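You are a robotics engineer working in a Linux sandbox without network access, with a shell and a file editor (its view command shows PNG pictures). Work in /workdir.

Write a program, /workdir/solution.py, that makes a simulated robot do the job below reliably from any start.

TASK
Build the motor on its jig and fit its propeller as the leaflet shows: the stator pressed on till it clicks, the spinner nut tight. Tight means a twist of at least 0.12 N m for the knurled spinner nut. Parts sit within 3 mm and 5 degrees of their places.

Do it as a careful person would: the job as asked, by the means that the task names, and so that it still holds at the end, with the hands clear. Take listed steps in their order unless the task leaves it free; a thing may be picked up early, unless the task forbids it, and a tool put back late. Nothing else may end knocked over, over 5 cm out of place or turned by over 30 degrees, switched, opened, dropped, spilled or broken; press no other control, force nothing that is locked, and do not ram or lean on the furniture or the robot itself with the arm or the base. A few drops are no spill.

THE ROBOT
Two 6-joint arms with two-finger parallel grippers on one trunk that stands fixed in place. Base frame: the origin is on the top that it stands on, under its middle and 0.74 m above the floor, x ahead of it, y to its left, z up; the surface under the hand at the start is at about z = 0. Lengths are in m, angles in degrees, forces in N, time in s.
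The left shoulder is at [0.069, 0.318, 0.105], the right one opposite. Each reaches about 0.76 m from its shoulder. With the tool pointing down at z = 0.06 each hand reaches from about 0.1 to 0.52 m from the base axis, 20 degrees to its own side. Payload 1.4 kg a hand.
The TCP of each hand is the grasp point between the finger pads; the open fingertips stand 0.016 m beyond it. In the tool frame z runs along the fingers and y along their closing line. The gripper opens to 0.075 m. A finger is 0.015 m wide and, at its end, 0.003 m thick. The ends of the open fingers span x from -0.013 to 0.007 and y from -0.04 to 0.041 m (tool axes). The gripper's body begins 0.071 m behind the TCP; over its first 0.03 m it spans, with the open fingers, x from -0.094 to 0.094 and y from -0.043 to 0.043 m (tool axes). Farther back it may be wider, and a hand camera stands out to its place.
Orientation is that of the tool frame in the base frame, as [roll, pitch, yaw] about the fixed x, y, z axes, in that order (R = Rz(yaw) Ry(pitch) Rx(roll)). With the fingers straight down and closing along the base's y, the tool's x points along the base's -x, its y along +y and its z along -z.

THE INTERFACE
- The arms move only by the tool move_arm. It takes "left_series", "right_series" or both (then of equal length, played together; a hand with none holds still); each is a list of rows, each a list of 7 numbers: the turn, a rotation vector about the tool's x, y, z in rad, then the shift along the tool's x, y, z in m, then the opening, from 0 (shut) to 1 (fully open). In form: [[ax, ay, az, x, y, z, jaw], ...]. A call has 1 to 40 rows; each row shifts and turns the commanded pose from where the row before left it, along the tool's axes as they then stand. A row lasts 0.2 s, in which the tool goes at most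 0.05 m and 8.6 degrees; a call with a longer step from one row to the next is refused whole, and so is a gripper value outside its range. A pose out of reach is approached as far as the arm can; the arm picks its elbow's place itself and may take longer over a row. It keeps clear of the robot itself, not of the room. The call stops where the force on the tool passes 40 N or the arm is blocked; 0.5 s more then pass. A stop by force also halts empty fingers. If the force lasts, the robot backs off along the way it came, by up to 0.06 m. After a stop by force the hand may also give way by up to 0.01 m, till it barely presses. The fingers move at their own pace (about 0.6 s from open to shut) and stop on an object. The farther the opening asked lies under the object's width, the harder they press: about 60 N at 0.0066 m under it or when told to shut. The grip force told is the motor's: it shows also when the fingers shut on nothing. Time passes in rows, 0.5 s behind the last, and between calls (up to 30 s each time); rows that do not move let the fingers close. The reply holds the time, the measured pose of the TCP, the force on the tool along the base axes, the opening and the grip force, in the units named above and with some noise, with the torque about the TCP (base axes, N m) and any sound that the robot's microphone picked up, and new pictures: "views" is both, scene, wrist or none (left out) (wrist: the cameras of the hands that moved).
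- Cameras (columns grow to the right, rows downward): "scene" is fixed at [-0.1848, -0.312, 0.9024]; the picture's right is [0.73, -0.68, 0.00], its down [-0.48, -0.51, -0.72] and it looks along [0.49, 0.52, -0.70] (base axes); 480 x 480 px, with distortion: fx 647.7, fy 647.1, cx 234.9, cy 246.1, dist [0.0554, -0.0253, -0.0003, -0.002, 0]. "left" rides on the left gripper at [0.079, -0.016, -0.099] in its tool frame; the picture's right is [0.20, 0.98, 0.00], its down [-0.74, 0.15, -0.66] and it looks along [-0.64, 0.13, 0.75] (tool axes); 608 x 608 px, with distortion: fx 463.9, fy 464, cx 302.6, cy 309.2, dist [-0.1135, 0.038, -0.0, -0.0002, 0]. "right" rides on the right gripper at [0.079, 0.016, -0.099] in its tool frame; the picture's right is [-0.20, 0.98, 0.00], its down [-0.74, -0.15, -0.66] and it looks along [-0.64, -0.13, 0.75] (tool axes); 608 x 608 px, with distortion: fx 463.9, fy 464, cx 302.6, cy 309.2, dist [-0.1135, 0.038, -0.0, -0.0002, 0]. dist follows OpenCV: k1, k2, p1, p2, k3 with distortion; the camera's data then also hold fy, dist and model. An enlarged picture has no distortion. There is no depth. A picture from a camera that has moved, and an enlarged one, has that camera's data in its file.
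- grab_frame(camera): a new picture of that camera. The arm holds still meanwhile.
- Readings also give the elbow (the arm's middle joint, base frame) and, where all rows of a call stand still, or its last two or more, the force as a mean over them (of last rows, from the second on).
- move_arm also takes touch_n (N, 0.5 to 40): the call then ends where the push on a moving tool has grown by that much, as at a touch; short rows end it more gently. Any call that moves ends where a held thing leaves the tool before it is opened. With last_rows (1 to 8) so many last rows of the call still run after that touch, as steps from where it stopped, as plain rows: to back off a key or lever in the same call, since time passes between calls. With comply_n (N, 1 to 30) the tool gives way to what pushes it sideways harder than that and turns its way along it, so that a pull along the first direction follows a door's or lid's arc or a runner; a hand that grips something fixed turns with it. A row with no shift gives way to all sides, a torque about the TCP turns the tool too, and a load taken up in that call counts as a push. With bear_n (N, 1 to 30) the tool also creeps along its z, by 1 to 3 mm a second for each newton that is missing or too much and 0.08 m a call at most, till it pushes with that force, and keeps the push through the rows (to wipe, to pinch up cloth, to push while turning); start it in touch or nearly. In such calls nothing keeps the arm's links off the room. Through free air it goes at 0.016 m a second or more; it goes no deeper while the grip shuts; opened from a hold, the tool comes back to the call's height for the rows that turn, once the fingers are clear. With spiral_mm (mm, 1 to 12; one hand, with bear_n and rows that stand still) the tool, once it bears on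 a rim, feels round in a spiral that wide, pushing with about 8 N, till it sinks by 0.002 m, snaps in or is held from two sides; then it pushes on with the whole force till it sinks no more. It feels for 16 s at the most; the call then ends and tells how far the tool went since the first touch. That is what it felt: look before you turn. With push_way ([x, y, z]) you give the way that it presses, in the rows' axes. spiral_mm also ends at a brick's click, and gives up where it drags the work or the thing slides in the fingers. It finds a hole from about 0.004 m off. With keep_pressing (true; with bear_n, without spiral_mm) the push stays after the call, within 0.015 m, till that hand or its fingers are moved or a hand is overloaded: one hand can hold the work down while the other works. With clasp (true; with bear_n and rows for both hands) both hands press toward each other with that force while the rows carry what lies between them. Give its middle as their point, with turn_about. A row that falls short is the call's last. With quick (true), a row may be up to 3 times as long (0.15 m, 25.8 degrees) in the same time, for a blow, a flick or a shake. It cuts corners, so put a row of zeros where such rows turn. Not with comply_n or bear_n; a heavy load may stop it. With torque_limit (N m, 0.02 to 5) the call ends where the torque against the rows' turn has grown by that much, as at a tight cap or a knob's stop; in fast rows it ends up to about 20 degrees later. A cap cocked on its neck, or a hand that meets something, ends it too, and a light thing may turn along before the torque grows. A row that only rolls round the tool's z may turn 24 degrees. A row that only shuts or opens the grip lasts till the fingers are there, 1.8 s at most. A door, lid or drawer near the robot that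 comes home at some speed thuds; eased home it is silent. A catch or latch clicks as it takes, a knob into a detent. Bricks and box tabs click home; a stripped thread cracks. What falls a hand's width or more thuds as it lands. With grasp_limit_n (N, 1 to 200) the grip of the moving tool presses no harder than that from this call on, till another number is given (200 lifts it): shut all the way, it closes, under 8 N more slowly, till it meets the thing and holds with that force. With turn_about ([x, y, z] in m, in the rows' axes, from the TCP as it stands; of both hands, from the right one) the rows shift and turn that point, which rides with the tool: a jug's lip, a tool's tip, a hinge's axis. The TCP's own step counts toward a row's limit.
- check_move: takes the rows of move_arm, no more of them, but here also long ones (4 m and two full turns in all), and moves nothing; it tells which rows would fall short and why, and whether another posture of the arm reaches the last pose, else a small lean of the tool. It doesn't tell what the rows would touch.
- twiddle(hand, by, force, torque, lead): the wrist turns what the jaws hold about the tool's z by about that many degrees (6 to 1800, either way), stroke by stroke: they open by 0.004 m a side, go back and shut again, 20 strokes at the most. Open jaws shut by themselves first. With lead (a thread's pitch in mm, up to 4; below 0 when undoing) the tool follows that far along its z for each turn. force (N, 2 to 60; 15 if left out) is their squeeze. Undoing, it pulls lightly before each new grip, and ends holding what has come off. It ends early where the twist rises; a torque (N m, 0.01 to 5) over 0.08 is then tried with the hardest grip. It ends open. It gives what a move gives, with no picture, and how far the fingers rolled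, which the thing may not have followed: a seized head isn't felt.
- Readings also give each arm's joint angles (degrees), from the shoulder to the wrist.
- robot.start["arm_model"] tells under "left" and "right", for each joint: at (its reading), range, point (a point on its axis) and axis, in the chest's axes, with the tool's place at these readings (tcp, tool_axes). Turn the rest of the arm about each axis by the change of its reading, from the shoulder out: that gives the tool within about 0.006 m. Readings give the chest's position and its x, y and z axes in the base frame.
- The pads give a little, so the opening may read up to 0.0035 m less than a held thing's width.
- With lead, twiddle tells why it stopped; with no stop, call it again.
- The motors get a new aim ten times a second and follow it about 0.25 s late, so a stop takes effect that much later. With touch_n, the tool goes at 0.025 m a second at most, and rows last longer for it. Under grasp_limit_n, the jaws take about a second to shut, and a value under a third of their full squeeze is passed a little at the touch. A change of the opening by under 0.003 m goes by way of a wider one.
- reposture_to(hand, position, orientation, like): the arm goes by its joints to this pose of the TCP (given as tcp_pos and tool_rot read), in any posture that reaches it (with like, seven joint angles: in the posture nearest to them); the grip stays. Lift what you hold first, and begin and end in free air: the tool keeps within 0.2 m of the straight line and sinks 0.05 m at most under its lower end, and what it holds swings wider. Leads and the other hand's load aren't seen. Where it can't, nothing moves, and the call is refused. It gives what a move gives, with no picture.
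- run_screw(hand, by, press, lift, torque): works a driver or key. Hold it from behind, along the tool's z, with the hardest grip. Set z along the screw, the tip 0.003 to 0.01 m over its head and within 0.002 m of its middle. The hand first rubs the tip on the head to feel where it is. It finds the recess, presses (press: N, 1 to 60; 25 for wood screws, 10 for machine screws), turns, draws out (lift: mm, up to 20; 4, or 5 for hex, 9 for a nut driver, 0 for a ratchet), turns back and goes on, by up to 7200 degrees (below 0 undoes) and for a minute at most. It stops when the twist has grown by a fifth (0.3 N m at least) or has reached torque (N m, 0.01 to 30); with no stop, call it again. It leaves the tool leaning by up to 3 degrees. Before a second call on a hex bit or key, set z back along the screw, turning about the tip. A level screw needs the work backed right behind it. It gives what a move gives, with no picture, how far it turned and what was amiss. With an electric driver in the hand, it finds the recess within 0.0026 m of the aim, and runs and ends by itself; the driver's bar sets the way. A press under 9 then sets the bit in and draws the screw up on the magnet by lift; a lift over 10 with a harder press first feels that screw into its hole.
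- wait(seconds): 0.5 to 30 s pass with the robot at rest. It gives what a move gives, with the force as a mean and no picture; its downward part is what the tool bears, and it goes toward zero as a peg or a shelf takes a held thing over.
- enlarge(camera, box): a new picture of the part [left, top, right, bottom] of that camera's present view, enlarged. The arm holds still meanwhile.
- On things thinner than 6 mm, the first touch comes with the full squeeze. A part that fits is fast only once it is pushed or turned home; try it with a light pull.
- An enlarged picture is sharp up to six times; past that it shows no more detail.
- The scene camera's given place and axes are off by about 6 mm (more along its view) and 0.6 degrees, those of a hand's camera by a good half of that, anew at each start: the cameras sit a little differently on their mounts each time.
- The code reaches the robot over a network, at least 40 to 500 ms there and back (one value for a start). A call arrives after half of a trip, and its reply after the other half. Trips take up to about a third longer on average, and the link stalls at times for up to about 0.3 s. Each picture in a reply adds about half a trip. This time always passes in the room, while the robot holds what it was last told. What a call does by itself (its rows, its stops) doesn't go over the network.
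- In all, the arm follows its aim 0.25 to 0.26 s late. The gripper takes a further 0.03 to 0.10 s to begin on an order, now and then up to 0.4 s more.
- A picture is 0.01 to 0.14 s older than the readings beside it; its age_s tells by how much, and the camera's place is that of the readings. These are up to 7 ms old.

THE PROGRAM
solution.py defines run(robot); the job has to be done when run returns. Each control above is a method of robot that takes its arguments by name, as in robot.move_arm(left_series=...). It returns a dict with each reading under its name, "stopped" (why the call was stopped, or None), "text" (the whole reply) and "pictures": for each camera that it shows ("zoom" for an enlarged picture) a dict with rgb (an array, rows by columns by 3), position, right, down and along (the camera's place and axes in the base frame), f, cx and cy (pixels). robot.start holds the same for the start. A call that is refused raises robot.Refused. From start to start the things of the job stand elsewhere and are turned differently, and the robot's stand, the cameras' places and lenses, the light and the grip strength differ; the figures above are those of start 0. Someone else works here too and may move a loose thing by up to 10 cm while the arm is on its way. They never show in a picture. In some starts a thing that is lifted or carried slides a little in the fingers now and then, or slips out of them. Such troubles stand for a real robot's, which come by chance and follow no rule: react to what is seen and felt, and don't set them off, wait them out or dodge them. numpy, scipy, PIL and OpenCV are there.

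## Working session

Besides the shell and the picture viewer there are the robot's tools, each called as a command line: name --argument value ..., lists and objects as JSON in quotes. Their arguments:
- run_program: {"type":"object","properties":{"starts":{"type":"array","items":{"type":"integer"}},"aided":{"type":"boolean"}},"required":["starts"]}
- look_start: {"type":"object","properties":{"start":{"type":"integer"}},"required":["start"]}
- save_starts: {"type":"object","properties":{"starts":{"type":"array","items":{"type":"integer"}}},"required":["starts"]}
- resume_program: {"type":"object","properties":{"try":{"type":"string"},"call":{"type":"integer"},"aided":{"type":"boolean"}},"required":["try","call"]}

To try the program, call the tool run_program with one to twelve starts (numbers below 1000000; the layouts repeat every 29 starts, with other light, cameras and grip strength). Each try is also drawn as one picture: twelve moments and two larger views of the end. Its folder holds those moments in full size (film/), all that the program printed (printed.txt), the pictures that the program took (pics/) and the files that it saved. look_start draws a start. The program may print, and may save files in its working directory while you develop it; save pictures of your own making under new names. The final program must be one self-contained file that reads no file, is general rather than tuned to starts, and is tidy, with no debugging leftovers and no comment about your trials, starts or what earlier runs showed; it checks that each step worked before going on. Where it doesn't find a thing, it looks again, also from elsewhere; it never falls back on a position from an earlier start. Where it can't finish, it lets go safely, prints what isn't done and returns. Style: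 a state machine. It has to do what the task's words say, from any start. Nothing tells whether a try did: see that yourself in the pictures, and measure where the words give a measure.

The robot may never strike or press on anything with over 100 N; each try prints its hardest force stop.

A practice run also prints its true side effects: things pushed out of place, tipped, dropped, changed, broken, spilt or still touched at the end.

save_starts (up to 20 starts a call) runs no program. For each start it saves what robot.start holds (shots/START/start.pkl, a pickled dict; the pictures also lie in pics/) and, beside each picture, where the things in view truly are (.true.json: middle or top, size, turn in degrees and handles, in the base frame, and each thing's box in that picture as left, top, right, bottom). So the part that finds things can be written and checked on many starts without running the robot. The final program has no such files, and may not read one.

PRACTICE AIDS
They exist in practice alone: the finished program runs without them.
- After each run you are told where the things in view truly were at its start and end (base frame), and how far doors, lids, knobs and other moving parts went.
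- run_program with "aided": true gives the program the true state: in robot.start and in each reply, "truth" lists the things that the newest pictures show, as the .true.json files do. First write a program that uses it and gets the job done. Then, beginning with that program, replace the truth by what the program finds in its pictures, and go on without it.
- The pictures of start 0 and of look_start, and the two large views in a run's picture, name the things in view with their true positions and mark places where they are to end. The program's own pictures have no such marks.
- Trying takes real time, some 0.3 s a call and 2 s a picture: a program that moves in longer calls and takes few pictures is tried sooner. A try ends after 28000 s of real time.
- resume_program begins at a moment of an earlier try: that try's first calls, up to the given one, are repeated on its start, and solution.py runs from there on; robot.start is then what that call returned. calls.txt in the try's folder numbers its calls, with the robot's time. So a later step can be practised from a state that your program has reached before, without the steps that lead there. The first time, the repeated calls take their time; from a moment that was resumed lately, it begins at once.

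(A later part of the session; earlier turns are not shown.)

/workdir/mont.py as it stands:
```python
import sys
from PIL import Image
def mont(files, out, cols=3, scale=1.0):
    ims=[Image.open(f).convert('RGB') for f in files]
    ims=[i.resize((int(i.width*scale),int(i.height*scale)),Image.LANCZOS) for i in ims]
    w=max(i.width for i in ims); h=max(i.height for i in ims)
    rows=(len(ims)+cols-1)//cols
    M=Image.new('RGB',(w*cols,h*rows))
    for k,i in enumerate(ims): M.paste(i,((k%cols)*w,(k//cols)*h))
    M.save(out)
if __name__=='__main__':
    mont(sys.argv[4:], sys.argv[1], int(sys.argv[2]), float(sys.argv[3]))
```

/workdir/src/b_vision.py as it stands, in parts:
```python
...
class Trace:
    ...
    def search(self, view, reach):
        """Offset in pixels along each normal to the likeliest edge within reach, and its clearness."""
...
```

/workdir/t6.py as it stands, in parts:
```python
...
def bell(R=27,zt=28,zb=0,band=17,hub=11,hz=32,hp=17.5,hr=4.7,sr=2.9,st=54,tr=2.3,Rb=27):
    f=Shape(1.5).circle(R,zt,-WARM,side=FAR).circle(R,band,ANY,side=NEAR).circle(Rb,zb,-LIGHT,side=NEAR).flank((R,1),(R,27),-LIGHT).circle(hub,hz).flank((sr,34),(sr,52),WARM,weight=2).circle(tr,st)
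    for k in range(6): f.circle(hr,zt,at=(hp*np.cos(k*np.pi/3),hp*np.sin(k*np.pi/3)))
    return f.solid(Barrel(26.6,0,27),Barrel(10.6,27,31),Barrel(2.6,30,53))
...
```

```bash
cd /workdir; sed -n 1,300p src/b_vision.py
```

```text
# ---------------------------------------------------------------- pictures

CHANNELS = np.float32([[0.0, 0.0, 0.0], [1 / 3, 1 / 3, 1 / 3], [1.0, -1.0, 0.0], [0.5, 0.5, -1.0]])
ANY, LIGHT, WARM, YELLOW = 0, 1, 2, 3
BOTH, NEAR, FAR = 0, 1, -1
BINS = 16

# Ranges of redness, blueness and brightness, as logarithms and compared with the bench's mat.
PAINTS = dict(
    mat=((-0.09, 0.09), (-0.05, 0.05), (-0.8, 0.55)),
    cream=((0.17, 0.42), (-0.16, 0.0), (-0.45, 0.9)),
    backdrop=((-0.09, 0.42), (-0.16, 0.05), (-0.6, 0.9)),
    steel=((0.11, 0.34), (-0.01, 0.12), (-1.0, 0.7)),
    black=((0.11, 0.38), (-0.04, 0.13), (-2.2, -0.4)),
    teal=((-1.2, -0.14), (-0.06, 0.14), (-1.6, 0.1)),
    seal=((0.38, 1.2), (-0.1, 0.08), (-1.3, 0.2)),
    red=((0.9, 2.6), (-0.3, 0.12), (-1.7, 0.1)),
    brass=((0.15, 0.58), (-1.2, -0.16), (-1.2, 0.4)),
    copper=((0.45, 1.3), (-0.9, -0.12), (-1.4, 0.2)))


class View:
    """A picture with its lens, placed by frame in whatever frame the caller works in."""

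    def __init__(self, picture, frame=None):
        self.rgb = np.asarray(picture['rgb'])
        self.size = self.rgb.shape[0]
        self.focal = np.array([picture['f'], picture.get('fy', picture['f'])], float)
        self.centre = np.array([picture['cx'], picture['cy']], float) - 0.5
        self.dist = np.asarray(picture.get('dist', np.zeros(5)), float)
        if frame is None:
            axes = np.stack([picture['right'], picture['down'], picture['along']], axis=1)
            frame = pose(picture['position'], Rotation.from_matrix(axes).as_matrix())
        self.frame = frame
        self.smooth = cv2.GaussianBlur(self.rgb.astype(np.float32), (0, 0), 0.9)
        self.maps, self.paints = {}, {}

    @property
    def eye(self):
        return self.frame[:3, 3]

    def project(self, points):
        local = (points - self.eye) @ self.frame[:3, :3]
        flat = np.clip(local[..., :2] / np.maximum(local[..., 2:], 1e-3), -3, 3)
        if self.dist.any():
            k1, k2, p1, p2 = self.dist[:4]
            x, y = flat[..., :1], flat[..., 1:]
            r2 = np.minimum(x * x + y * y, 1.2)
            flat = flat * (1 + r2 * (k1 + k2 * r2) + 2 * p1 * y + 2 * p2 * x) + r2 * np.array([p2, p1])
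        return flat * self.focal + self.centre

    def rays(self, pixels):
        flat = (np.asarray(pixels, float) - self.centre) / self.focal
        flat = cv2.undistortPoints(flat.reshape(-1, 1, 2), np.eye(3), self.dist).reshape(flat.shape)
        return np.concatenate([flat, np.ones(flat.shape[:-1] + (1,))], -1) @ self.frame[:3, :3].T

    def on_plane(self, pixels, height):
        rays = self.rays(pixels)
        return self.eye + rays * ((height - self.eye[2]) / np.minimum(rays[..., 2:], -1e-3))

    def scale(self, point):
        """Pixels per metre at that point."""
        return self.focal[0] / max((point - self.eye) @ self.frame[:3, 2], 0.02)

    def shows(self, pixels, margin=2):
        return np.all((pixels >= margin) & (pixels <= self.size - 1 - margin), axis=-1)

    def colours(self, pixels):
        grid = np.float32(pixels).reshape(-1, pixels.shape[-2], 2)
        out = cv2.remap(self.smooth, grid, None, cv2.INTER_LINEAR, borderMode=cv2.BORDER_REPLICATE)
        return out.reshape(pixels.shape[:-1] + (3,))

    def paint(self, name):
        """Which pixels have that paint."""
        if not self.paints:
            level = np.log(self.smooth + 8)
            tones = np.dstack([level[..., 0] - level[..., 1], level[..., 2] - level[..., 1], level.mean(2)])
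            sample = tones[::4, ::4].reshape(-1, 3)
            sample = sample[(sample[:, 0] < -0.13) & (sample[:, 2] > 3.8)]
            mat = np.median(sample, axis=0) if len(sample) > 500 else np.full(3, 9.0)
            for paint, ranges in PAINTS.items():
                self.paints[paint] = cv2.inRange(tones, *(mat + np.transpose(ranges))) > 0
        return self.paints[name]

    def in_plain_sight(self, screens, border=8):
        """Which pixels look past the screens, with a border of so many pixels."""
        ticks = np.arange(self.size // 4) * 4 + 1.5
        far = self.eye + self.rays(np.dstack(np.meshgrid(ticks, ticks)).reshape(-1, 2))
        hidden = np.uint8(hidden_by(screens, far, self.eye)).reshape(len(ticks), -1)
        hidden = cv2.dilate(hidden, np.ones((2 * (border // 4) + 1,) * 2, np.uint8))
        return cv2.resize(hidden, (self.size, self.size), interpolation=cv2.INTER_NEAREST) == 0

    def sample(self, mask, pixels):
        cells = np.clip(np.rint(pixels).astype(int), 0, self.size - 1)
        return mask[cells[..., 1], cells[..., 0]] & self.shows(pixels)

    def edge_maps(self, shrink):
        """For each channel and direction, how clearly an edge runs through each pixel."""
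        if shrink not in self.maps:
            size = self.size // shrink
            small = cv2.resize(self.smooth[:size * shrink, :size * shrink], (size, size), interpolation=cv2.INTER_AREA)
            level = cv2.blur(small.mean(2), (5, 5)) + 25
            gx, gy = (cv2.Sobel(small, cv2.CV_32F, *way, scale=0.25) / level[..., None] for way in ((1, 0), (0, 1)))
            maps = np.zeros((len(CHANNELS), BINS, size, size), np.uint8)
            for k in range(BINS // 2):
                c, s = np.cos(2 * np.pi * k / BINS), np.sin(2 * np.pi * k / BINS)
                across, along = np.float32(c) * gx + np.float32(s) * gy, np.float32(c) * gy - np.float32(s) * gx
                for channel in range(len(CHANNELS)):
                    step, slant = response(across, channel), np.abs(response(along, channel))
                    for index, signed in ((k, step), (k + BINS // 2, step if channel == ANY else -step)):
                        clear = np.maximum(signed - 1.5 * slant, 0)
                        maps[channel, index] = 255 * clear / (clear + 0.05)
            self.maps[shrink] = maps
        return self.maps[shrink]


def response(change, channel):
    if channel == ANY:
        return np.sqrt(np.einsum('...i,...i->...', change, change) / 2)
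    return change @ CHANNELS[channel]


# ---------------------------------------------------------------- shapes

class Barrel:
    """An upright solid or hollow cylinder that hides what lies behind it."""

    def __init__(self, outer, bottom, top, inner=0.0, at=(0.0, 0.0)):
        self.outer, self.bottom, self.top, self.inner = outer * MM, bottom * MM, top * MM, inner * MM
        self.at = np.array([*at, 0.0]) * MM

    def hides(self, points, eye):
        start, way = points - self.at, eye - points
        rise = np.where(np.abs(way[:, 2]) < 1e-9, 1e-9, way[:, 2])
        cuts = np.sort([(self.bottom - start[:, 2]) / rise, (self.top - start[:, 2]) / rise], axis=0)
        first, last = np.maximum(cuts[0], 0), np.minimum(cuts[1], 1)
        start, way = start[:, :2], way[:, :2]
        nearest = np.clip(-(start * way).sum(1) / ((way * way).sum(1) + 1e-12), first, last)
        radii = [np.linalg.norm(start + way * t[:, None], axis=1) for t in (nearest, first, last)]
        return (last > first) & (radii[0] < self.outer) & (np.maximum(radii[1], radii[2]) > self.inner)

    def gap(self, points):
        """About how far each point is from it; below zero inside."""
        aside = np.hypot(points[..., 0] - self.at[0], points[..., 1] - self.at[1]) - self.outer
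        return np.maximum(aside, points[..., 2] - self.top)


class Hull:
    """A convex solid that hides what lies behind it."""

    def __init__(self, corners):
        self.planes = np.unique(np.round(ConvexHull(np.asarray(corners, float) * MM).equations, 7), axis=0)

    def hides(self, points, eye):
        height = points @ self.planes[:, :3].T + self.planes[:, 3]
        rate = (eye - points) @ self.planes[:, :3].T
        cut = -height / np.where(np.abs(rate) < 1e-12, 1e-12, rate)
        return np.where(rate < 0, cut, 0).max(1).clip(0) < np.where(rate >= 0, cut, 1).min(1).clip(None, 1)

    def gap(self, points):
        return (points @ self.planes[:, :3].T + self.planes[:, 3]).max(-1)


class Raised:
    """The solids of a shape, raised by some millimetres."""

    def __init__(self, shape, lift):
        self.shape, self.lift = shape, UP * lift * MM

    def hides(self, points, eye):
        return self.shape.hides(points - self.lift, eye - self.lift)


def block(xs, ys, zs):
    return Hull([(x, y, z) for x in xs for y in ys for z in zs])


def ring(radius, height, count, phase=0):
    angle = phase * DEG + np.arange(count) * 2 * np.pi / count
    return np.stack([radius * np.cos(angle), radius * np.sin(angle), height + 0 * angle], axis=1)


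class Shape:
    """The edges, solids and coloured faces of a thing. It is built in millimetres.

    An edge's channel names what is stronger on its inner side; below zero, on its outer side.
    An edge marked NEAR or FAR counts only where its outer side faces toward or away from the eye.
    """

    def __init__(self, pitch, symmetry=0.0):
        self.pitch, self.symmetry = pitch, symmetry
        self.edges, self.flanks, self.solids, self.faces = [], [], [], []

    def edge(self, points, tangents, outward, channel, weight, side=BOTH):
        rows = np.broadcast_arrays(points * MM, tangents, outward, np.array([[channel, weight, side]]))
        self.edges.append(np.concatenate(rows, axis=1))
        return self

    def circle(self, radius, height, channel=ANY, at=(0.0, 0.0), arc=(0, 360), weight=1.0, side=BOTH):
        span = (arc[1] - arc[0]) * DEG
        count = int(max(radius * span / self.pitch, 2 * span))
        angle = arc[0] * DEG + span * (np.arange(count) + 0.5) / count
        outward = np.stack([np.cos(angle), np.sin(angle), 0 * angle], axis=1)
        return self.edge(outward * radius + (*at, height), np.cross(UP, outward), outward, channel, weight, side)

    def line(self, start, end, channel=ANY, outward=None, weight=1.0, side=BOTH):
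        start, end = np.array(start, float), np.array(end, float)
        count = int(max(np.linalg.norm(end - start) / self.pitch, 2))
        points = start + (end - start) * ((np.arange(count) + 0.5) / count)[:, None]
        tangent = unit(end - start)
        outward = np.cross(tangent, UP) if outward is None else outward
        return self.edge(points, tangent, outward, channel, weight, side)

    def outline(self, corners, height, channel=ANY, weight=1.0, side=BOTH):
        for start, end in zip(corners, [*corners[1:], corners[0]]):
            self.line((*start, height), (*end, height), channel, weight=weight, side=side)
        return self

    def flank(self, low, high, channel=ANY, at=(0.0, 0.0), weight=1.0):
        """The two sides of a cone or cylinder between two (radius, height) pairs."""
        self.flanks.append((np.array([low, high]) * MM, np.array([*at, 0.0]) * MM, channel, weight))
        return self

    def solid(self, *solids):
        self.solids += solids
        return self

    def band(self, paint, share, radius, height):
        """At least that share of a circle about its axis has the paint."""
        self.faces.append((paint, share, ring(radius, height, 10) * MM, False))
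        return self

    def patches(self, paint, share, points):
        """At least that share of the points, which turn with the thing, have the paint."""
        self.faces.append((paint, share, np.array(points) * MM, True))
        return self

    def include(self, other, lift):
        """Take over the edges and solids of another shape, raised by lift."""
        self.edges += [rows + np.eye(12)[2] * lift * MM for rows in other.edges]
        self.flanks += [(ends + (0, lift * MM), *rest) for ends, *rest in other.flanks]
        return self.solid(Raised(other, lift))

    @cached_property
    def radius(self):
        return max(np.hypot(rows[:, 0], rows[:, 1]).max() for rows in self.edges)

    @cached_property
    def turns(self):
        """Turns about its axis that make it look different."""
        step = min(4 * MM / self.radius, 6 * DEG)
        return np.linspace(0, self.symmetry * DEG, max(int(self.symmetry * DEG / step), 1), endpoint=False)

    def hides(self, points, eye):
        hidden = np.zeros(len(points), bool)
        for solid in self.solids:
            hidden |= solid.hides(points, eye)
        return hidden

    def edges_from(self, eye):
        """Rows of point, tangent, outward way, channel and weight, with the flanks as seen from eye."""
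        rows = list(self.edges)
        for ((r0, z0), (r1, z1)), at, channel, weight in self.flanks:
            offset = eye - at
            apart = (r0 + (r1 - r0) * (offset[2] - z0) / (z1 - z0)) / max(np.hypot(offset[0], offset[1]), 1e-6)
            if abs(apart) < 0.95:
                count = int(max((z1 - z0) / MM / self.pitch, 2))
                along = ((np.arange(count) + 0.5) / count)[:, None]
                for angle in np.arctan2(offset[1], offset[0]) + np.arccos(apart) * np.array([-1, 1]):
                    outward = np.array([np.cos(angle), np.sin(angle), 0.0])
                    start, end = at + outward * r0 + UP * z0, at + outward * r1 + UP * z1
                    parts = start + (end - start) * along, unit(end - start), outward, np.array([channel, weight, BOTH])
                    rows.append(np.concatenate(np.broadcast_arrays(*parts), axis=1))
        rows = np.concatenate(rows)
        return rows[rows[:, 11] * (unit(eye - rows[:, :3]) * rows[:, 6:9]).sum(1) >= 0]


def hidden_by(screens, points, eye):
    """Which points are out of sight behind the (shape, frame) pairs."""
    hidden = np.zeros(len(points), bool)
    for shape, frame in screens:
        back = inverse(frame)
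        hidden |= shape.hides(carry(back, points), carry(back, eye))
    return hidden


class Trace:
    """The edge points of a shape that a view should show, and how they lie in the picture."""

    def __init__(self, view, shape, frame, screens=(), margin=3):
        rows = shape.edges_from(carry(inverse(frame), view.eye))
        points = carry(frame, rows[:, :3])
        pixels = view.project(points)
        lifted = points + 0.4 * MM * unit(view.eye - points)
        facing = ~hidden_by([(shape, frame)], lifted, view.eye)
        keep = facing & view.shows(pixels, margin) & ~hidden_by(screens, lifted, view.eye)
        self.share = rows[keep, 10].sum() / max(rows[facing, 10].sum(), 1e-6)
        rows, self.points, self.pixels = rows[keep], points[keep], pixels[keep]
        self.local, self.channel, self.weight = rows[:, :3], rows[:, 9].astype(int), rows[:, 10]
```

```bash
cd /workdir; python3 mont.py v/m.png 4 0.7 runs/032_start58/s229.jpg runs/032_start58/s230.jpg runs/032_start58/s265.jpg runs/032_start58/s266.jpg runs/032_start45/s270.jpg runs/032_start45/s271.jpg runs/032_start46/s260.jpg runs/032_start46/s261.jpg; sed -n 300,431p src/b_vision.py
```

```text
        self.local, self.channel, self.weight = rows[:, :3], rows[:, 9].astype(int), rows[:, 10]
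        self.along = unit(view.project(self.points + 1e-5 * rows[:, 3:6] @ frame[:3, :3].T) - self.pixels)
        outward = view.project(self.points + 1e-5 * rows[:, 6:9] @ frame[:3, :3].T) - self.pixels
        normal = self.along[:, ::-1] * (1, -1)
        flip = ((normal * outward).sum(1) > 0) == (self.channel >= 0)
        self.normal = np.where(flip[:, None], -normal, normal)
        self.channel = np.abs(self.channel)

    def search(self, view, reach):
        """Offset in pixels along each normal to the likeliest edge within reach, and its clearness."""
        stride = max(1.0, reach / 10)
        steps = np.arange(-np.ceil(reach / stride) - 2, np.ceil(reach / stride) + 3) * stride
        line = self.pixels[:, None] + self.normal[:, None] * steps[None, :, None]
        profile = sum(view.colours(line + side * self.along[:, None]) for side in (-1.5, 0, 1.5)) / 3
        change = (profile[:, 2:] - profile[:, :-2]) / (profile.mean((1, 2)) + 25)[:, None, None]
        strength = np.zeros(change.shape[:2])
        for channel in np.unique(self.channel):
            strength[self.channel == channel] = response(change[self.channel == channel], channel)
        before, middle, after = strength[:, :-2], strength[:, 1:-1], strength[:, 2:]
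        peak = (middle >= before) & (middle > after) & (middle > 0.012)
        offsets = steps[2:-2] + stride * 0.5 * (after - before) / np.maximum(2 * middle - before - after, 1e-6)
        clear = np.where(peak, middle / (np.abs(middle) + 0.05), 0)
        best = (clear * np.exp(-0.5 * (np.clip(offsets / reach, -9, 9) / 0.7) ** 2)).argmax(1)
        rows = np.arange(len(best))
        return np.where(peak[rows, best], offsets[rows, best], 0), clear[rows, best]


def scan(view, shape, frames, offsets, screens=(), grain=1.0 * MM, count=1):
    """Try each frame at each offset against the picture's edges; gives the best few that lie apart."""
    shrink = int(np.clip(round(grain * view.scale(frames[0][:3, 3])), 1, 16))
    maps, table = view.edge_maps(shrink), np.zeros((len(frames), len(offsets)))
    for row, frame in zip(table, frames):
        trace = Trace(view, shape, frame, screens, margin=-20)
        if len(trace.points) < 12:
            continue
        pick = np.unique(np.linspace(0, len(trace.points) - 1, 140).astype(int))
        way = np.round(np.arctan2(trace.normal[pick, 1], trace.normal[pick, 0]) * BINS / (2 * np.pi)).astype(int) % BINS
        pixels = view.project(np.float32(trace.points[pick][None] + offsets[:, None]))
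        cells = np.clip(((pixels + 0.5) / shrink).astype(int), 0, maps.shape[-1] - 1)
        found = maps[trace.channel[pick], way, cells[..., 1], cells[..., 0]] * view.shows(pixels)
        row[:] = found @ trace.weight[pick] / (255 * trace.weight[pick].sum())
    best, spots = [], view.project(frames[0][:3, 3] + offsets)
    for _ in range(count):
        row, column = np.unravel_index(table.argmax(), table.shape)
        best.append(shifted(frames[row], offsets[column]))
        table[row, np.linalg.norm(spots - spots[column], axis=1) < 1.6 * shrink] = 0
    return best


def lattice(reach, step, heights=(0.0,)):
    ticks = np.arange(-np.ceil(reach / step), np.ceil(reach / step) + 1) * step
    return np.array([(x, y, z) for x in ticks for y in ticks for z in heights if np.hypot(x, y) <= reach + step])


def nudged(frame, step):
    return pose(frame[:3, 3] + step[:3], spin(step[3:]) @ frame[:3, :3])


def fit(views, shape, frame, slack, screens=(), reach=1.5 * MM, prior=None):
    """Move frame till the shape's edges lie on the pictures' edges.

    slack is how far it is expected to differ from prior: three shifts and three turns.
    Gives the frame, how well its visible edges were found (0 to 1), and the share that is visible.
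    """
    prior = frame if prior is None else prior
    stiffness = 1 / np.asarray(slack, float) ** 2
    support = share = 0.0
    for shrink in (1.0, 1.0, 0.7, 0.5, 0.35, 0.25, 0.2):
        rows = []
        for view in views:
            trace = Trace(view, shape, frame, screens)
            if len(trace.points) >= 8:
                span = max(reach * shrink * view.scale(frame[:3, 3]), 2.5)
                offsets, clear = trace.search(view, span)
                rows.append((view, trace, trace.pixels + trace.normal * offsets[:, None], clear, span))
        if not rows:
            return frame, 0.0, 0.0
        for _ in range(3):
            drift = np.concatenate([frame[:3, 3] - prior[:3, 3], spin_vector(frame[:3, :3] @ prior[:3, :3].T)])
            normal, pull, found = np.diag(stiffness), -stiffness * drift, []
            for view, trace, targets, clear, span in rows:
                points = carry(frame, trace.local)
                pixels = view.project(points)
                miss = ((targets - pixels) * trace.normal).sum(1)
                slope = ((view.project(points + 1e-5 * np.eye(3)[:, None]) - pixels) * trace.normal).sum(2).T / 1e-5
                slope = np.concatenate([slope, np.cross(points - frame[:3, 3], slope)], axis=1)
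                weight = trace.weight * clear / (1 + (miss / (0.3 * span)) ** 2) ** 2
                weight = weight * min(1.0, 60 / len(miss)) / (0.25 * span) ** 2
                normal, pull = normal + (slope.T * weight) @ slope, pull + (slope.T * weight) @ miss
                close = np.exp(-0.5 * (miss / max(0.15 * MM * view.scale(frame[:3, 3]), 0.8)) ** 2)
                found.append(np.average(close * np.minimum(2 * clear, 1), weights=trace.weight))
            frame = nudged(frame, np.linalg.solve(normal, pull))
        support, share = float(np.mean(found)), max(row[1].share for row in rows)
    return frame, support, share


def locate(view, shape, guesses, spread, slack, screens=()):
    """Search for the shape within spread of the guessed frames, then fit it."""
    origin = guesses[0][:3, 3]
    grain = float(np.clip(shape.radius / 25, spread / 16, max(spread / 16, 1.5 * MM)))
    rung = grain * np.linalg.norm(view.eye - origin) / shape.radius
    depths = np.outer(np.arange(-round(slack[2] / rung), round(slack[2] / rung) + 1) * rung, unit(view.eye - origin))
    count = 3 if len(depths) == 1 else 2 if len(depths) == 3 else 1
    starts = [start for depth in depths for start in scan(view, shape, guesses, lattice(spread, grain) + depth, screens, grain, count)]
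    return max((fit([view], shape, start, slack, screens, 1.5 * grain) for start in starts), key=lambda found: found[1])


def spot(view, shape, level, plain, farthest, count=3):
    """Frames on that level where the plain part of the picture has the shape's paints, the likeliest first."""
    paint, _, points, _ = shape.faces[0]
    stride, top = 2 if shape.radius < 0.03 else 3, UP * points[0, 2]
    busy = cv2.blur(np.float32(view.paint(paint) & plain), (31, 31)) > 0.015
    if not busy[::stride, ::stride].any():
        return []
    origins = view.on_plane(np.argwhere(busy[::stride, ::stride])[:, ::-1] * stride, level + top[2]) - top
    origins = origins[np.linalg.norm(origins - view.eye, axis=1) < farthest]
    yaws, scores, turned_yet = np.zeros(len(origins)), np.zeros(len(origins)), False
    for paint, least, points, turning in shape.faces:
        if turning and not turned_yet:
            yaws, turned_yet = np.tile(shape.turns, len(origins)), True
            origins, scores = np.repeat(origins, len(shape.turns), axis=0), np.repeat(scores, len(shape.turns))
        flat = np.exp(1j * yaws)[:, None] * (points[:, 0] + 1j * points[:, 1])
        pixels = view.project(origins[:, None] + np.dstack([flat.real, flat.imag, 0 * flat.real + points[:, 2]]))
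        share = view.sample(view.paint(paint) & plain, pixels).sum(1) / np.maximum(view.sample(plain, pixels).sum(1), 0.7 * len(points))
        origins, yaws, scores = (values[share >= least] for values in (origins, yaws, scores + share))
    found = []
    while len(origins) and len(found) < count:
        apart = np.linalg.norm(origins - origins[scores.argmax()], axis=1)
        best = (apart < 0.004) & (scores > scores.max() - 0.05)
        found.append(upright(*origins[best].mean(0), yaws[scores.argmax()]))
        origins, yaws, scores = (values[apart > min(shape.radius, 0.03) + 0.005] for values in (origins, yaws, scores))
    return found
```

View /workdir/v/m.png

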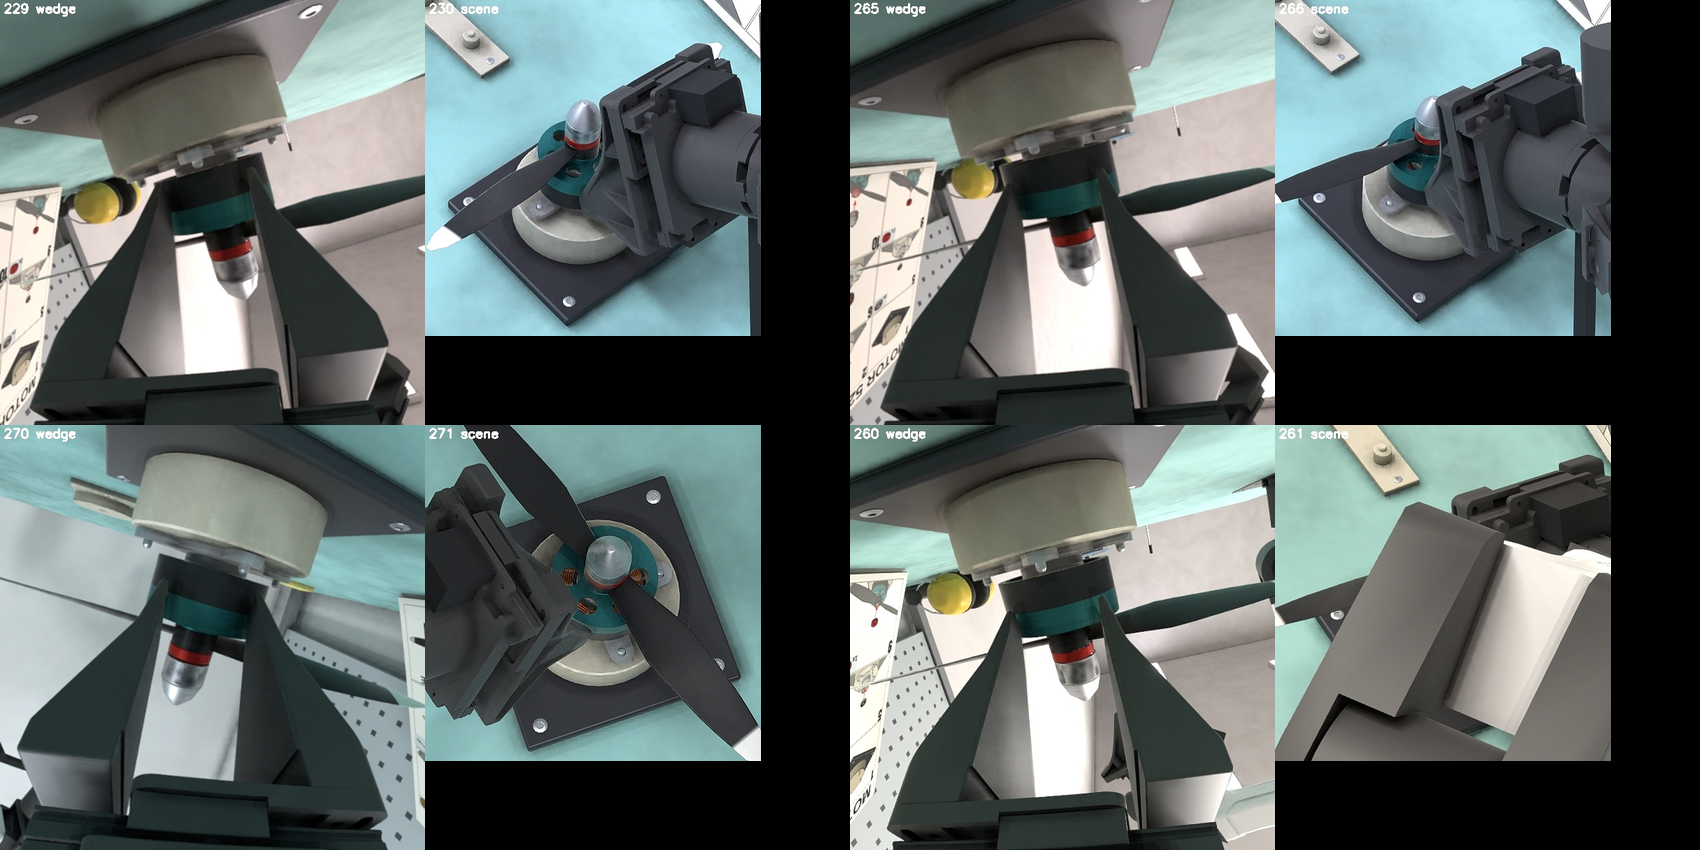

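```bash
cd /workdir; python3 - <<'E'
import glob,re,numpy as np
for d in sorted(glob.glob('runs/032_*')+glob.glob('runs/029_*')):
    st=None; Z={}; F=[]
    for l in open(d+'/out.txt'):
        m=re.search(r'== (\w+)',l)
        if m: st=m.group(1)
        m=re.search(r'#\d+ spinner nut \[\s*(\S+)\s+(\S+)\s+(\S+)\s*\].*sup (\S+)',l)
        if m and float(m.group(4))>.62 and st in('TIGHTEN','BRACE','ALIGN'): Z.setdefault(st=='TIGHTEN',[]).append((float(m.group(3)),float(m.group(4))))
        m=re.search(r'closed .* w (\S+) (\S+)',l)
        if m: F.append(float(m.group(2)))
    print(d,'F',np.median(F),*[f"{'tight' if k else 'free'} n{len(v)} z {np.percentile(np.array(v)[:,0],[0,10,50,90,100]).round(1)} sup {np.median(np.array(v)[:,1])}" for k,v in Z.items()])
E
grep -h -A1 -B6 "not caught" runs/0[23]*/out.txt | grep -E "REL|TROUBLE" | cut -c1-170 | head -20
python3 - <<'E'
import glob,re
# pull test: REL before/after and bell rise
for d in sorted(glob.glob('/workdir/runs/032_*')+glob.glob('/workdir/runs/029_*')+glob.glob('/workdir/runs/028_*')):
    L=open(d+'/out.txt').read().split('\n')
    idx=[i for i,l in enumerate(L) if 'REL spinner' in l]
    if len(idx)<3: continue
    out=[]
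    for i in idx[-3:]:
        g=lambda l:re.search(r'\[\s*(\S+)\s+(\S+)\s+(\S+)\s*\]',l).group(3)
        nut=[l for l in L[i-5:i] if 'spinner nut [' in l and '#' in l]; bell=[l for l in L[i-3:i] if 'rotor bell' in l]
        out.append(f"rel {g(L[i])} nut {g(nut[-1])} bell {g(bell[-1])}/{re.search(r'sup (\S+)',bell[-1]).group(1)} lag {re.search(r'lag .*?(\S+)\s*]',L[i]).group(1)}")
    print(d[-11:],' | '.join(out))
E
```

```text
runs/029_start29 F 59.95 free n11 z [87.6 87.7 88.4 88.7 88.9] sup 0.88 tight n6 z [87.1 87.4 88.5 90.2 91. ] sup 0.885
runs/029_start33 F 50.0 free n12 z [88.3 88.5 89.2 90.  90.6] sup 0.885 tight n11 z [86.7 86.8 87.4 88.3 88.4] sup 0.91
runs/029_start34 F 54.9 free n10 z [87.8 87.8 88.2 88.4 88.5] sup 0.855 tight n23 z [86.6 86.9 87.  87.5 87.9] sup 0.9
runs/029_start37 F 52.0 free n13 z [87.3 87.4 88.  88.5 88.7] sup 0.85 tight n11 z [76.1 79.7 88.  88.5 88.6] sup 0.89
runs/029_start40 F 57.9 free n10 z [87.4 87.5 87.8 87.9 88. ] sup 0.895 tight n5 z [87.2 87.2 87.3 87.6 87.8] sup 0.85
runs/029_start41 F 50.9 free n10 z [87.6 87.7 88.  88.3 88.4] sup 0.895 tight n4 z [87.6 87.6 87.7 87.9 87.9] sup 0.925
runs/032_start42 F 51.0 free n48 z [86.4 87.3 88.2 89.7 90.2] sup 0.9 tight n84 z [82.4 85.5 87.1 88.2 91. ] sup 0.93
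runs/032_start43 F 58.0
runs/032_start45 F 58.0 free n9 z [88.9 89.1 89.3 89.6 89.7] sup 0.89 tight n6 z [78.  83.  88.4 89.2 89.4] sup 0.93
runs/032_start46 F 51.9 free n51 z [72.5 87.6 88.1 88.9 89.7] sup 0.9 tight n107 z [68.9 76.4 87.1 88.8 90.4] sup 0.88
runs/032_start58 F 59.9 free n26 z [87.6 87.8 88.2 89.  89.7] sup 0.86 tight n35 z [73.6 77.9 88.2 90.7 95.9] sup 0.9
runs/032_start66 F 52.1 free n39 z [85.6 87.5 88.2 88.5 89. ] sup 0.89 tight n81 z [79.5 86.2 88.5 90.6 95.3] sup 0.91
 958.8 REL spinner nut [-0.1  0.3 92.2] [-1.3  1.2] yaw 24.4 hold [ 0.7 -0.3 22.7] [1.9 1.7] lag [ 0.1 -0.3  0.2] F [0.5, 0.3, 2.0]
 962.9 REL spinner nut [-1.3  1.6 94.7] [-1.2  1.4] yaw 24.5 hold [ 0.7 -0.3 22.7] [1.9 1.8] lag [-0.3 -0.4 -3.3] F [-2.2, -1.7, -1.7]
 966.8 !! TROUBLE FIT the nut has not caught the thread 
028_start31 rel 93.5 nut 93.5 bell 37.1/0.82 lag 0.9 | rel 93.5 nut 93.4 bell 37./0.83 lag 0.8 | rel 93.5 nut 93.5 bell 37.1/0.83 lag 1.
028_start32 rel 94.7 nut 94.2 bell 36.4/0.82 lag -0.3 | rel 92.4 nut 91.8 bell 36.4/0.8 lag 5.6 | rel 90.7 nut 91.1 bell 37.4/0.83 lag -4.6
028_start35 rel 96.9 nut 97.1 bell 37.2/0.87 lag 0.8 | rel 91.2 nut 91.4 bell 37.2/0.85 lag 5.4 | rel 91.5 nut 90.9 bell 36.5/0.64 lag -4.3
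028_start36 rel 98. nut 97.7 bell 36.7/0.66 lag 1. | rel 92.8 nut 92.2 bell 36.5/0.75 lag 6.9 | rel 92.2 nut 95.1 bell 39.9/0.59 lag -2.1
028_start38 rel 95. nut 94.8 bell 36.9/0.82 lag -0.3 | rel 92.2 nut 91.7 bell 36.5/0.81 lag 5.1 | rel 92. nut 94.6 bell 39.7/0.81 lag -2.8
028_start39 rel 95.7 nut 95.4 bell 36.7/0.8 lag 0.5 | rel 91.3 nut 91. bell 36.7/0.84 lag 5.3 | rel 92. nut 94. bell 39./0.59 lag -2.2
029_start29 rel 92.2 nut 91.3 bell 36.1/0.79 lag 5.4 | rel 92.1 nut 92. bell 36.9/0.77 lag 0.3 | rel 92.1 nut 95. bell 39.8/0.77 lag -4.7
029_start33 rel 91. nut 91.1 bell 37./0.77 lag 5.7 | rel 92.1 nut 91.9 bell 36.8/0.77 lag 0.3 | rel 92.2 nut 97.7 bell 42.6/0.79 lag -1.9
029_start34 rel 92.3 nut 91.5 bell 36.2/0.8 lag 2.4 | rel 92.1 nut 92. bell 36.9/0.61 lag 0.2 | rel 92.3 nut 94.6 bell 39.3/0.62 lag -5.2
029_start37 rel 91. nut 91.2 bell 37.2/0.75 lag 3.3 | rel 91.6 nut 91.4 bell 36.8/0.66 lag 0.3 | rel 91.8 nut 93.8 bell 39./0.66 lag -5.4
029_start40 rel 91.9 nut 91.3 bell 36.4/0.82 lag 5.2 | rel 91.9 nut 92.1 bell 37.2/0.62 lag 0.2 | rel 94.3 nut 96.9 bell 39.6/0.47 lag -3.2
029_start41 rel 92.2 nut 90.8 bell 35.7/0.8 lag 4.8 | rel 91.9 nut 91.3 bell 36.4/0.76 lag 0.6 | rel 92. nut 92.2 bell 37.1/0.76 lag -6.7
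032_start42 rel 92.3 nut 90.9 bell 35.6/0.83 lag 3.7 | rel 92.1 nut 91.8 bell 36.7/0.78 lag 0.2 | rel 92.2 nut 94.9 bell 39.7/0.74 lag -4.7
032_start43 rel 114.6 nut 110.6 bell 33.9/0.31 lag 28.8 | rel 115.2 nut 110.1 bell 33./0.3 lag 29.3 | rel 115.4 nut 109.3 bell 33.3/0.33 lag 29.8
032_start45 rel 91.2 nut 91.3 bell 37./0.77 lag 1.1 | rel 92. nut 91.1 bell 36.1/0.64 lag 0.4 | rel 92.2 nut 94. bell 38.9/0.63 lag -4.9
032_start46 rel 92.3 nut 91.1 bell 35.8/0.78 lag 3.7 | rel 92.5 nut 92.1 bell 36.7/0.79 lag 0.9 | rel 92.5 nut 95.4 bell 39.9/0.81 lag -3.9
032_start58 rel 92.2 nut 91.5 bell 36.3/0.78 lag 3.1 | rel 91.9 nut 92.1 bell 37.2/0.73 lag 0. | rel 92.2 nut 94.9 bell 39.7/0.72 lag -5.3
032_start66 rel 91. nut 91.1 bell 37.1/0.81 lag 3.6 | rel 91.4 nut 91.1 bell 36.7/0.71 lag 0.3 | rel 91.8 nut 94.2 bell 39.4/0.7 lag -5.
```

```bash
cd /workdir; sed -n '/== TIGHTEN/,$p' runs/032_start46/out.txt | grep "#.*spinner" | awk 'NR<=400' | cut -c1-110 | awk '{print}' | sed -n '1,6p;20,32p'; ls runs/032_start46/*.pkl runs/032_start58/*.pkl | wc -l; python3 mont.py v/m.png 5 0.55 runs/032_start58/s267.jpg runs/032_start58/s268.jpg runs/032_start58/s270.jpg runs/032_start58/s252.jpg runs/032_start58/s253.jpg runs/032_start46/s262.jpg runs/032_start46/s264.jpg runs/032_start46/s283.jpg runs/032_start46/s285.jpg runs/032_start45/s273.jpg
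```

```text
1018.0    #262 spinner nut [327.7  52.7  87.5] tilt [0.2 2.1] yaw -0.4 sup 0.88 moved [-1.2  1.5 -1. ]
1020.0    #263 spinner nut [328.   53.7  86.9] tilt [0.1 2.1] yaw -0.4 sup 0.92 moved [ 0.4  0.9 -0.6]
1022.3    #264 spinner nut [328.4  54.3  86.8] tilt [0.1 2.2] yaw -0.4 sup 0.94 moved [ 0.4  0.6 -0.1]
1038.6    #265 spinner nut [327.2  52.8  87.4] tilt [-0.7  2.3] yaw -0.4 sup 0.93 moved [-1.2 -1.5  0.6]
1048.4    #266 spinner nut [327.4  53.1  87.1] tilt [0.9 3.7] yaw -0.4 sup 0.93 moved [ 0.2  0.2 -0.2]
1059.6    #267 spinner nut [327.4  51.9  86.2] tilt [-0.3  3.6] yaw -0.4 sup 0.85 moved [ 0.  -1.2 -1. ]
1215.9    #289 spinner nut [328.2  50.7  80.2] tilt [ 0.1 -0.6] yaw -0.4 sup 0.68 moved [-0.8 -1.1 -0.6]
1225.0    #290 spinner nut [328.6  50.7  78.8] tilt [ 0.1 -0.9] yaw -0.4 sup 0.74 moved [ 0.4  0.  -1.4]
1226.1    #291 spinner nut [328.2  50.5  74.7] tilt [-0.6 -1.4] yaw -0.4 sup 0.67 moved [-0.4 -0.2 -4.1]
1228.1    #292 spinner nut [327.7  51.3  72.5] tilt [-0.7 -0.8] yaw -0.3 sup 0.73 moved [-0.5  0.8 -2.2]
1240.2    #293 spinner nut [328.1  50.9  74.3] tilt [-1.4 -0.9] yaw -0.4 sup 0.67 moved [ 0.3 -0.4  1.9]
1255.7    #294 spinner nut [327.2  49.6  72.1] tilt [-1.4 -0.3] yaw -0.3 sup 0.79 moved [-0.8 -1.3 -2.2]
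1257.8    #295 spinner nut [327.1  50.1  70.3] tilt [-2.   0.4] yaw -0.3 sup 0.79 moved [-0.1  0.5 -1.8]
1269.1    #296 spinner nut [326.5  50.   68.9] tilt [-2.7 -0.5] yaw -0.4 sup 0.75 moved [-0.6 -0.1 -1.4]
1294.2    #297 spinner nut [326.2  49.7  69.3] tilt [-3.5 -1.4] yaw -0.4 sup 0.76 moved [-0.3 -0.3  0.3]
1330.8    #300 spinner nut [328.5  49.4  70.9] tilt [-0.3 -0.5] yaw -0.6 sup 0.57 moved [-0.   0.9  1.7]
1330.8    #301 spinner nut [328.6  49.5  89.7] tilt [-1.6  1.8] yaw -0.5 sup 0.9 moved [ 0.1  1.1 20.5]
1373.2    #306 spinner nut [328.7  51.2  88.3] tilt [0.3 0.8] yaw -0.6 sup 0.93 moved [ 0.1  1.7 -1.4]
1375.5    #307 spinner nut [328.9  51.7  87.5] tilt [0.6 0.9] yaw -0.6 sup 0.95 moved [ 0.2  0.5 -0.8]
54
```

View /workdir/v/m.png

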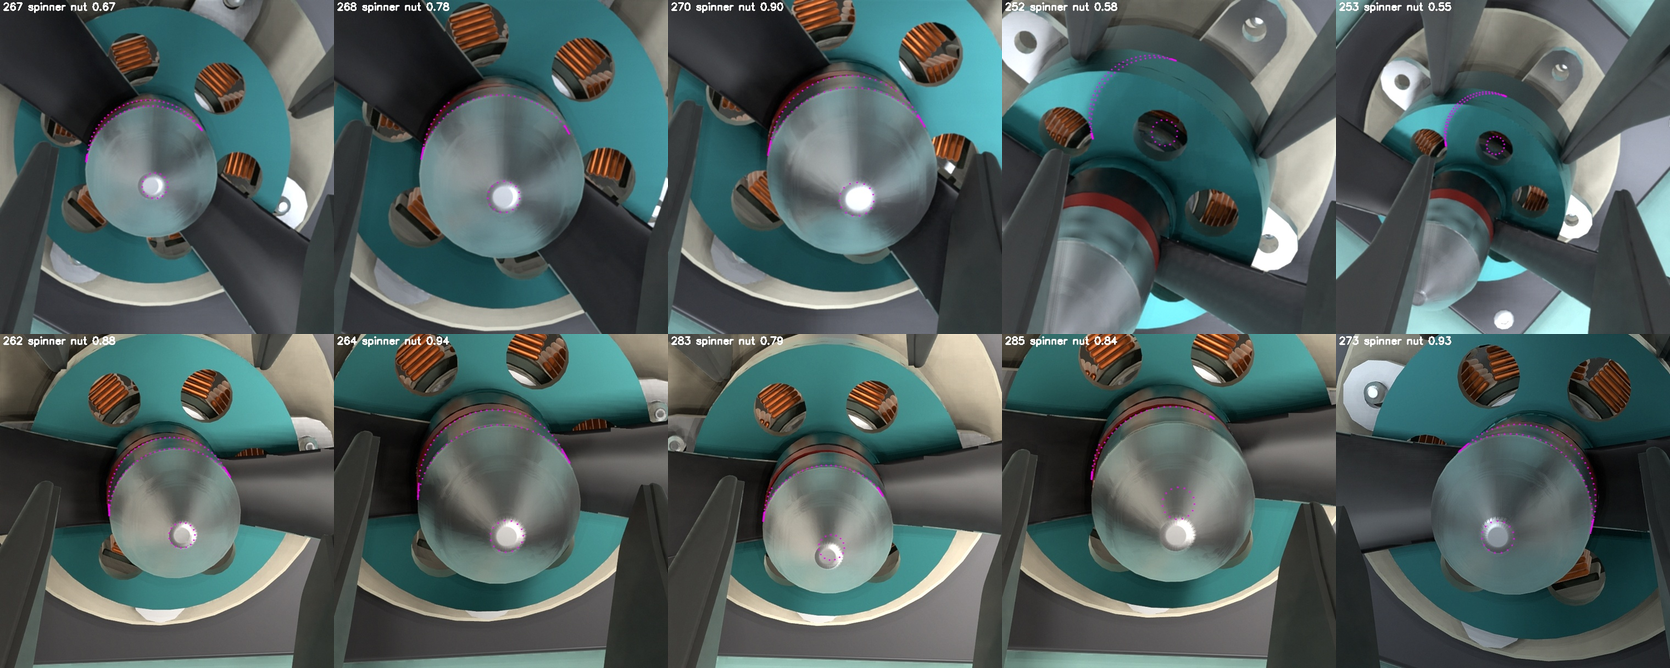

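```bash
cd /workdir; ls runs/032_start45/pics | wc -l; ls runs/032_start45/pics | tail -8; grep -n "scene" runs/032_start45/calls.txt | cut -c1-200 | head; head -c 600 runs/032_start45/calls.txt; grep offsets runs/032_start45/out.txt; cat dv.py; du -sh runs; df -h /workdir | tail -1
```

```text
630
990_zoom.json
990_zoom.png
991_zoom.json
991_zoom.png
992_zoom.json
992_zoom.png
993_zoom.json
993_zoom.png
1 0.1 s grab_frame
2 0.2 s grab_frame
3 3.0 s move_arm
4 3.8 s move_arm
5 5.8 s move_arm
6 6.5 s move_arm
7 7.6 s move_arm
8 8.4 s move_arm
9 9.2 s move_arm
10 9.3 s enlarge
11 9.4 s enlarge
12 11.4 s move_arm
13 12.2 s move_arm
14 12.9 s move_arm
15 13.0 s enlarge
16 13.1 s enlarge
17 16.9 s move_arm
18 17.7 s move_arm
19 17.8 s grab_frame
20 22.1 s move_arm
21 22.9 s move_arm
22 23.0 s grab_frame
23 25.7 s move_arm
24 26.4 s move_arm
25 29.5 s move_arm
26 30.3 s move_arm
27 30.4 s grab_frame
28 31.1 s enlarge
29 36.4 s move_arm
30 37.2 s move_arm
31 37.3 s grab_frame
32 38.1 s enlarge
33 42.  60.6    offsets [-0.92 -1.33 -0.16 -1.03  0.31  0.02] [-1.66  1.8  -4.88  3.41  0.14  0.13] [328.  -50.6   0. ] [0. 0.]
import pickle, sys, time, json, glob
from PIL import Image
for f in sorted(glob.glob('/workdir/src/[a-f]_*.py')): exec(open(f).read())
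np.set_printoptions(precision=2, suppress=True, linewidth=200)
def mm(v): return np.round(np.asarray(v)*1e3,1)
def ax(F): return np.round(F[:2,2]/DEG,1)
def sheet(ims,out,cols,scale=1.0):
    ims=[Image.fromarray(i).resize((int(608*scale),int(608*scale*i.shape[0]/i.shape[1])),Image.LANCZOS) for i in ims]
    w=ims[0].width; h=max(i.height for i in ims); M=Image.new('RGB',(w*cols,h*((len(ims)+cols-1)//cols)))
    for k,i in enumerate(ims): M.paste(i,((k%cols)*w,(k//cols)*h))
    M.save(out)
def draw(view,items,screens=(),text='',gain=1.0):
    im=np.clip(view.rgb*gain,0,255).astype(np.uint8)
    for k,(shape,frame) in enumerate(items):
        for p in Trace(view,shape,frame,screens).pixels: cv2.circle(im,tuple(int(round(c*16)) for c in p),14,[(255,0,255),(0,255,0),(0,200,255),(255,255,0)][k%4],-1,cv2.LINE_AA,4)
    cv2.putText(im,text,(5,18),0,0.6,(255,255,255),2); return im
def snapview(f):
    d=pickle.load(open(f,'rb'))
    return View(dict(rgb=d['rgb'],f=d['focal'][0],fy=d['focal'][1],cx=d['centre'][0]+.5,cy=d['centre'][1]+.5,dist=d['dist']),d['frame']),d
def picview(f,frame=None):
    j=json.load(open(f.replace('.png','.json'))); j['rgb']=np.array(Image.open(f).convert('RGB')); return View(j,frame)
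KINDS={k.name:k for k in (JIG,SEAT)+PARTS}
7.4G	runs
/dev/vda        252G  8.9G   73G  11% /
```

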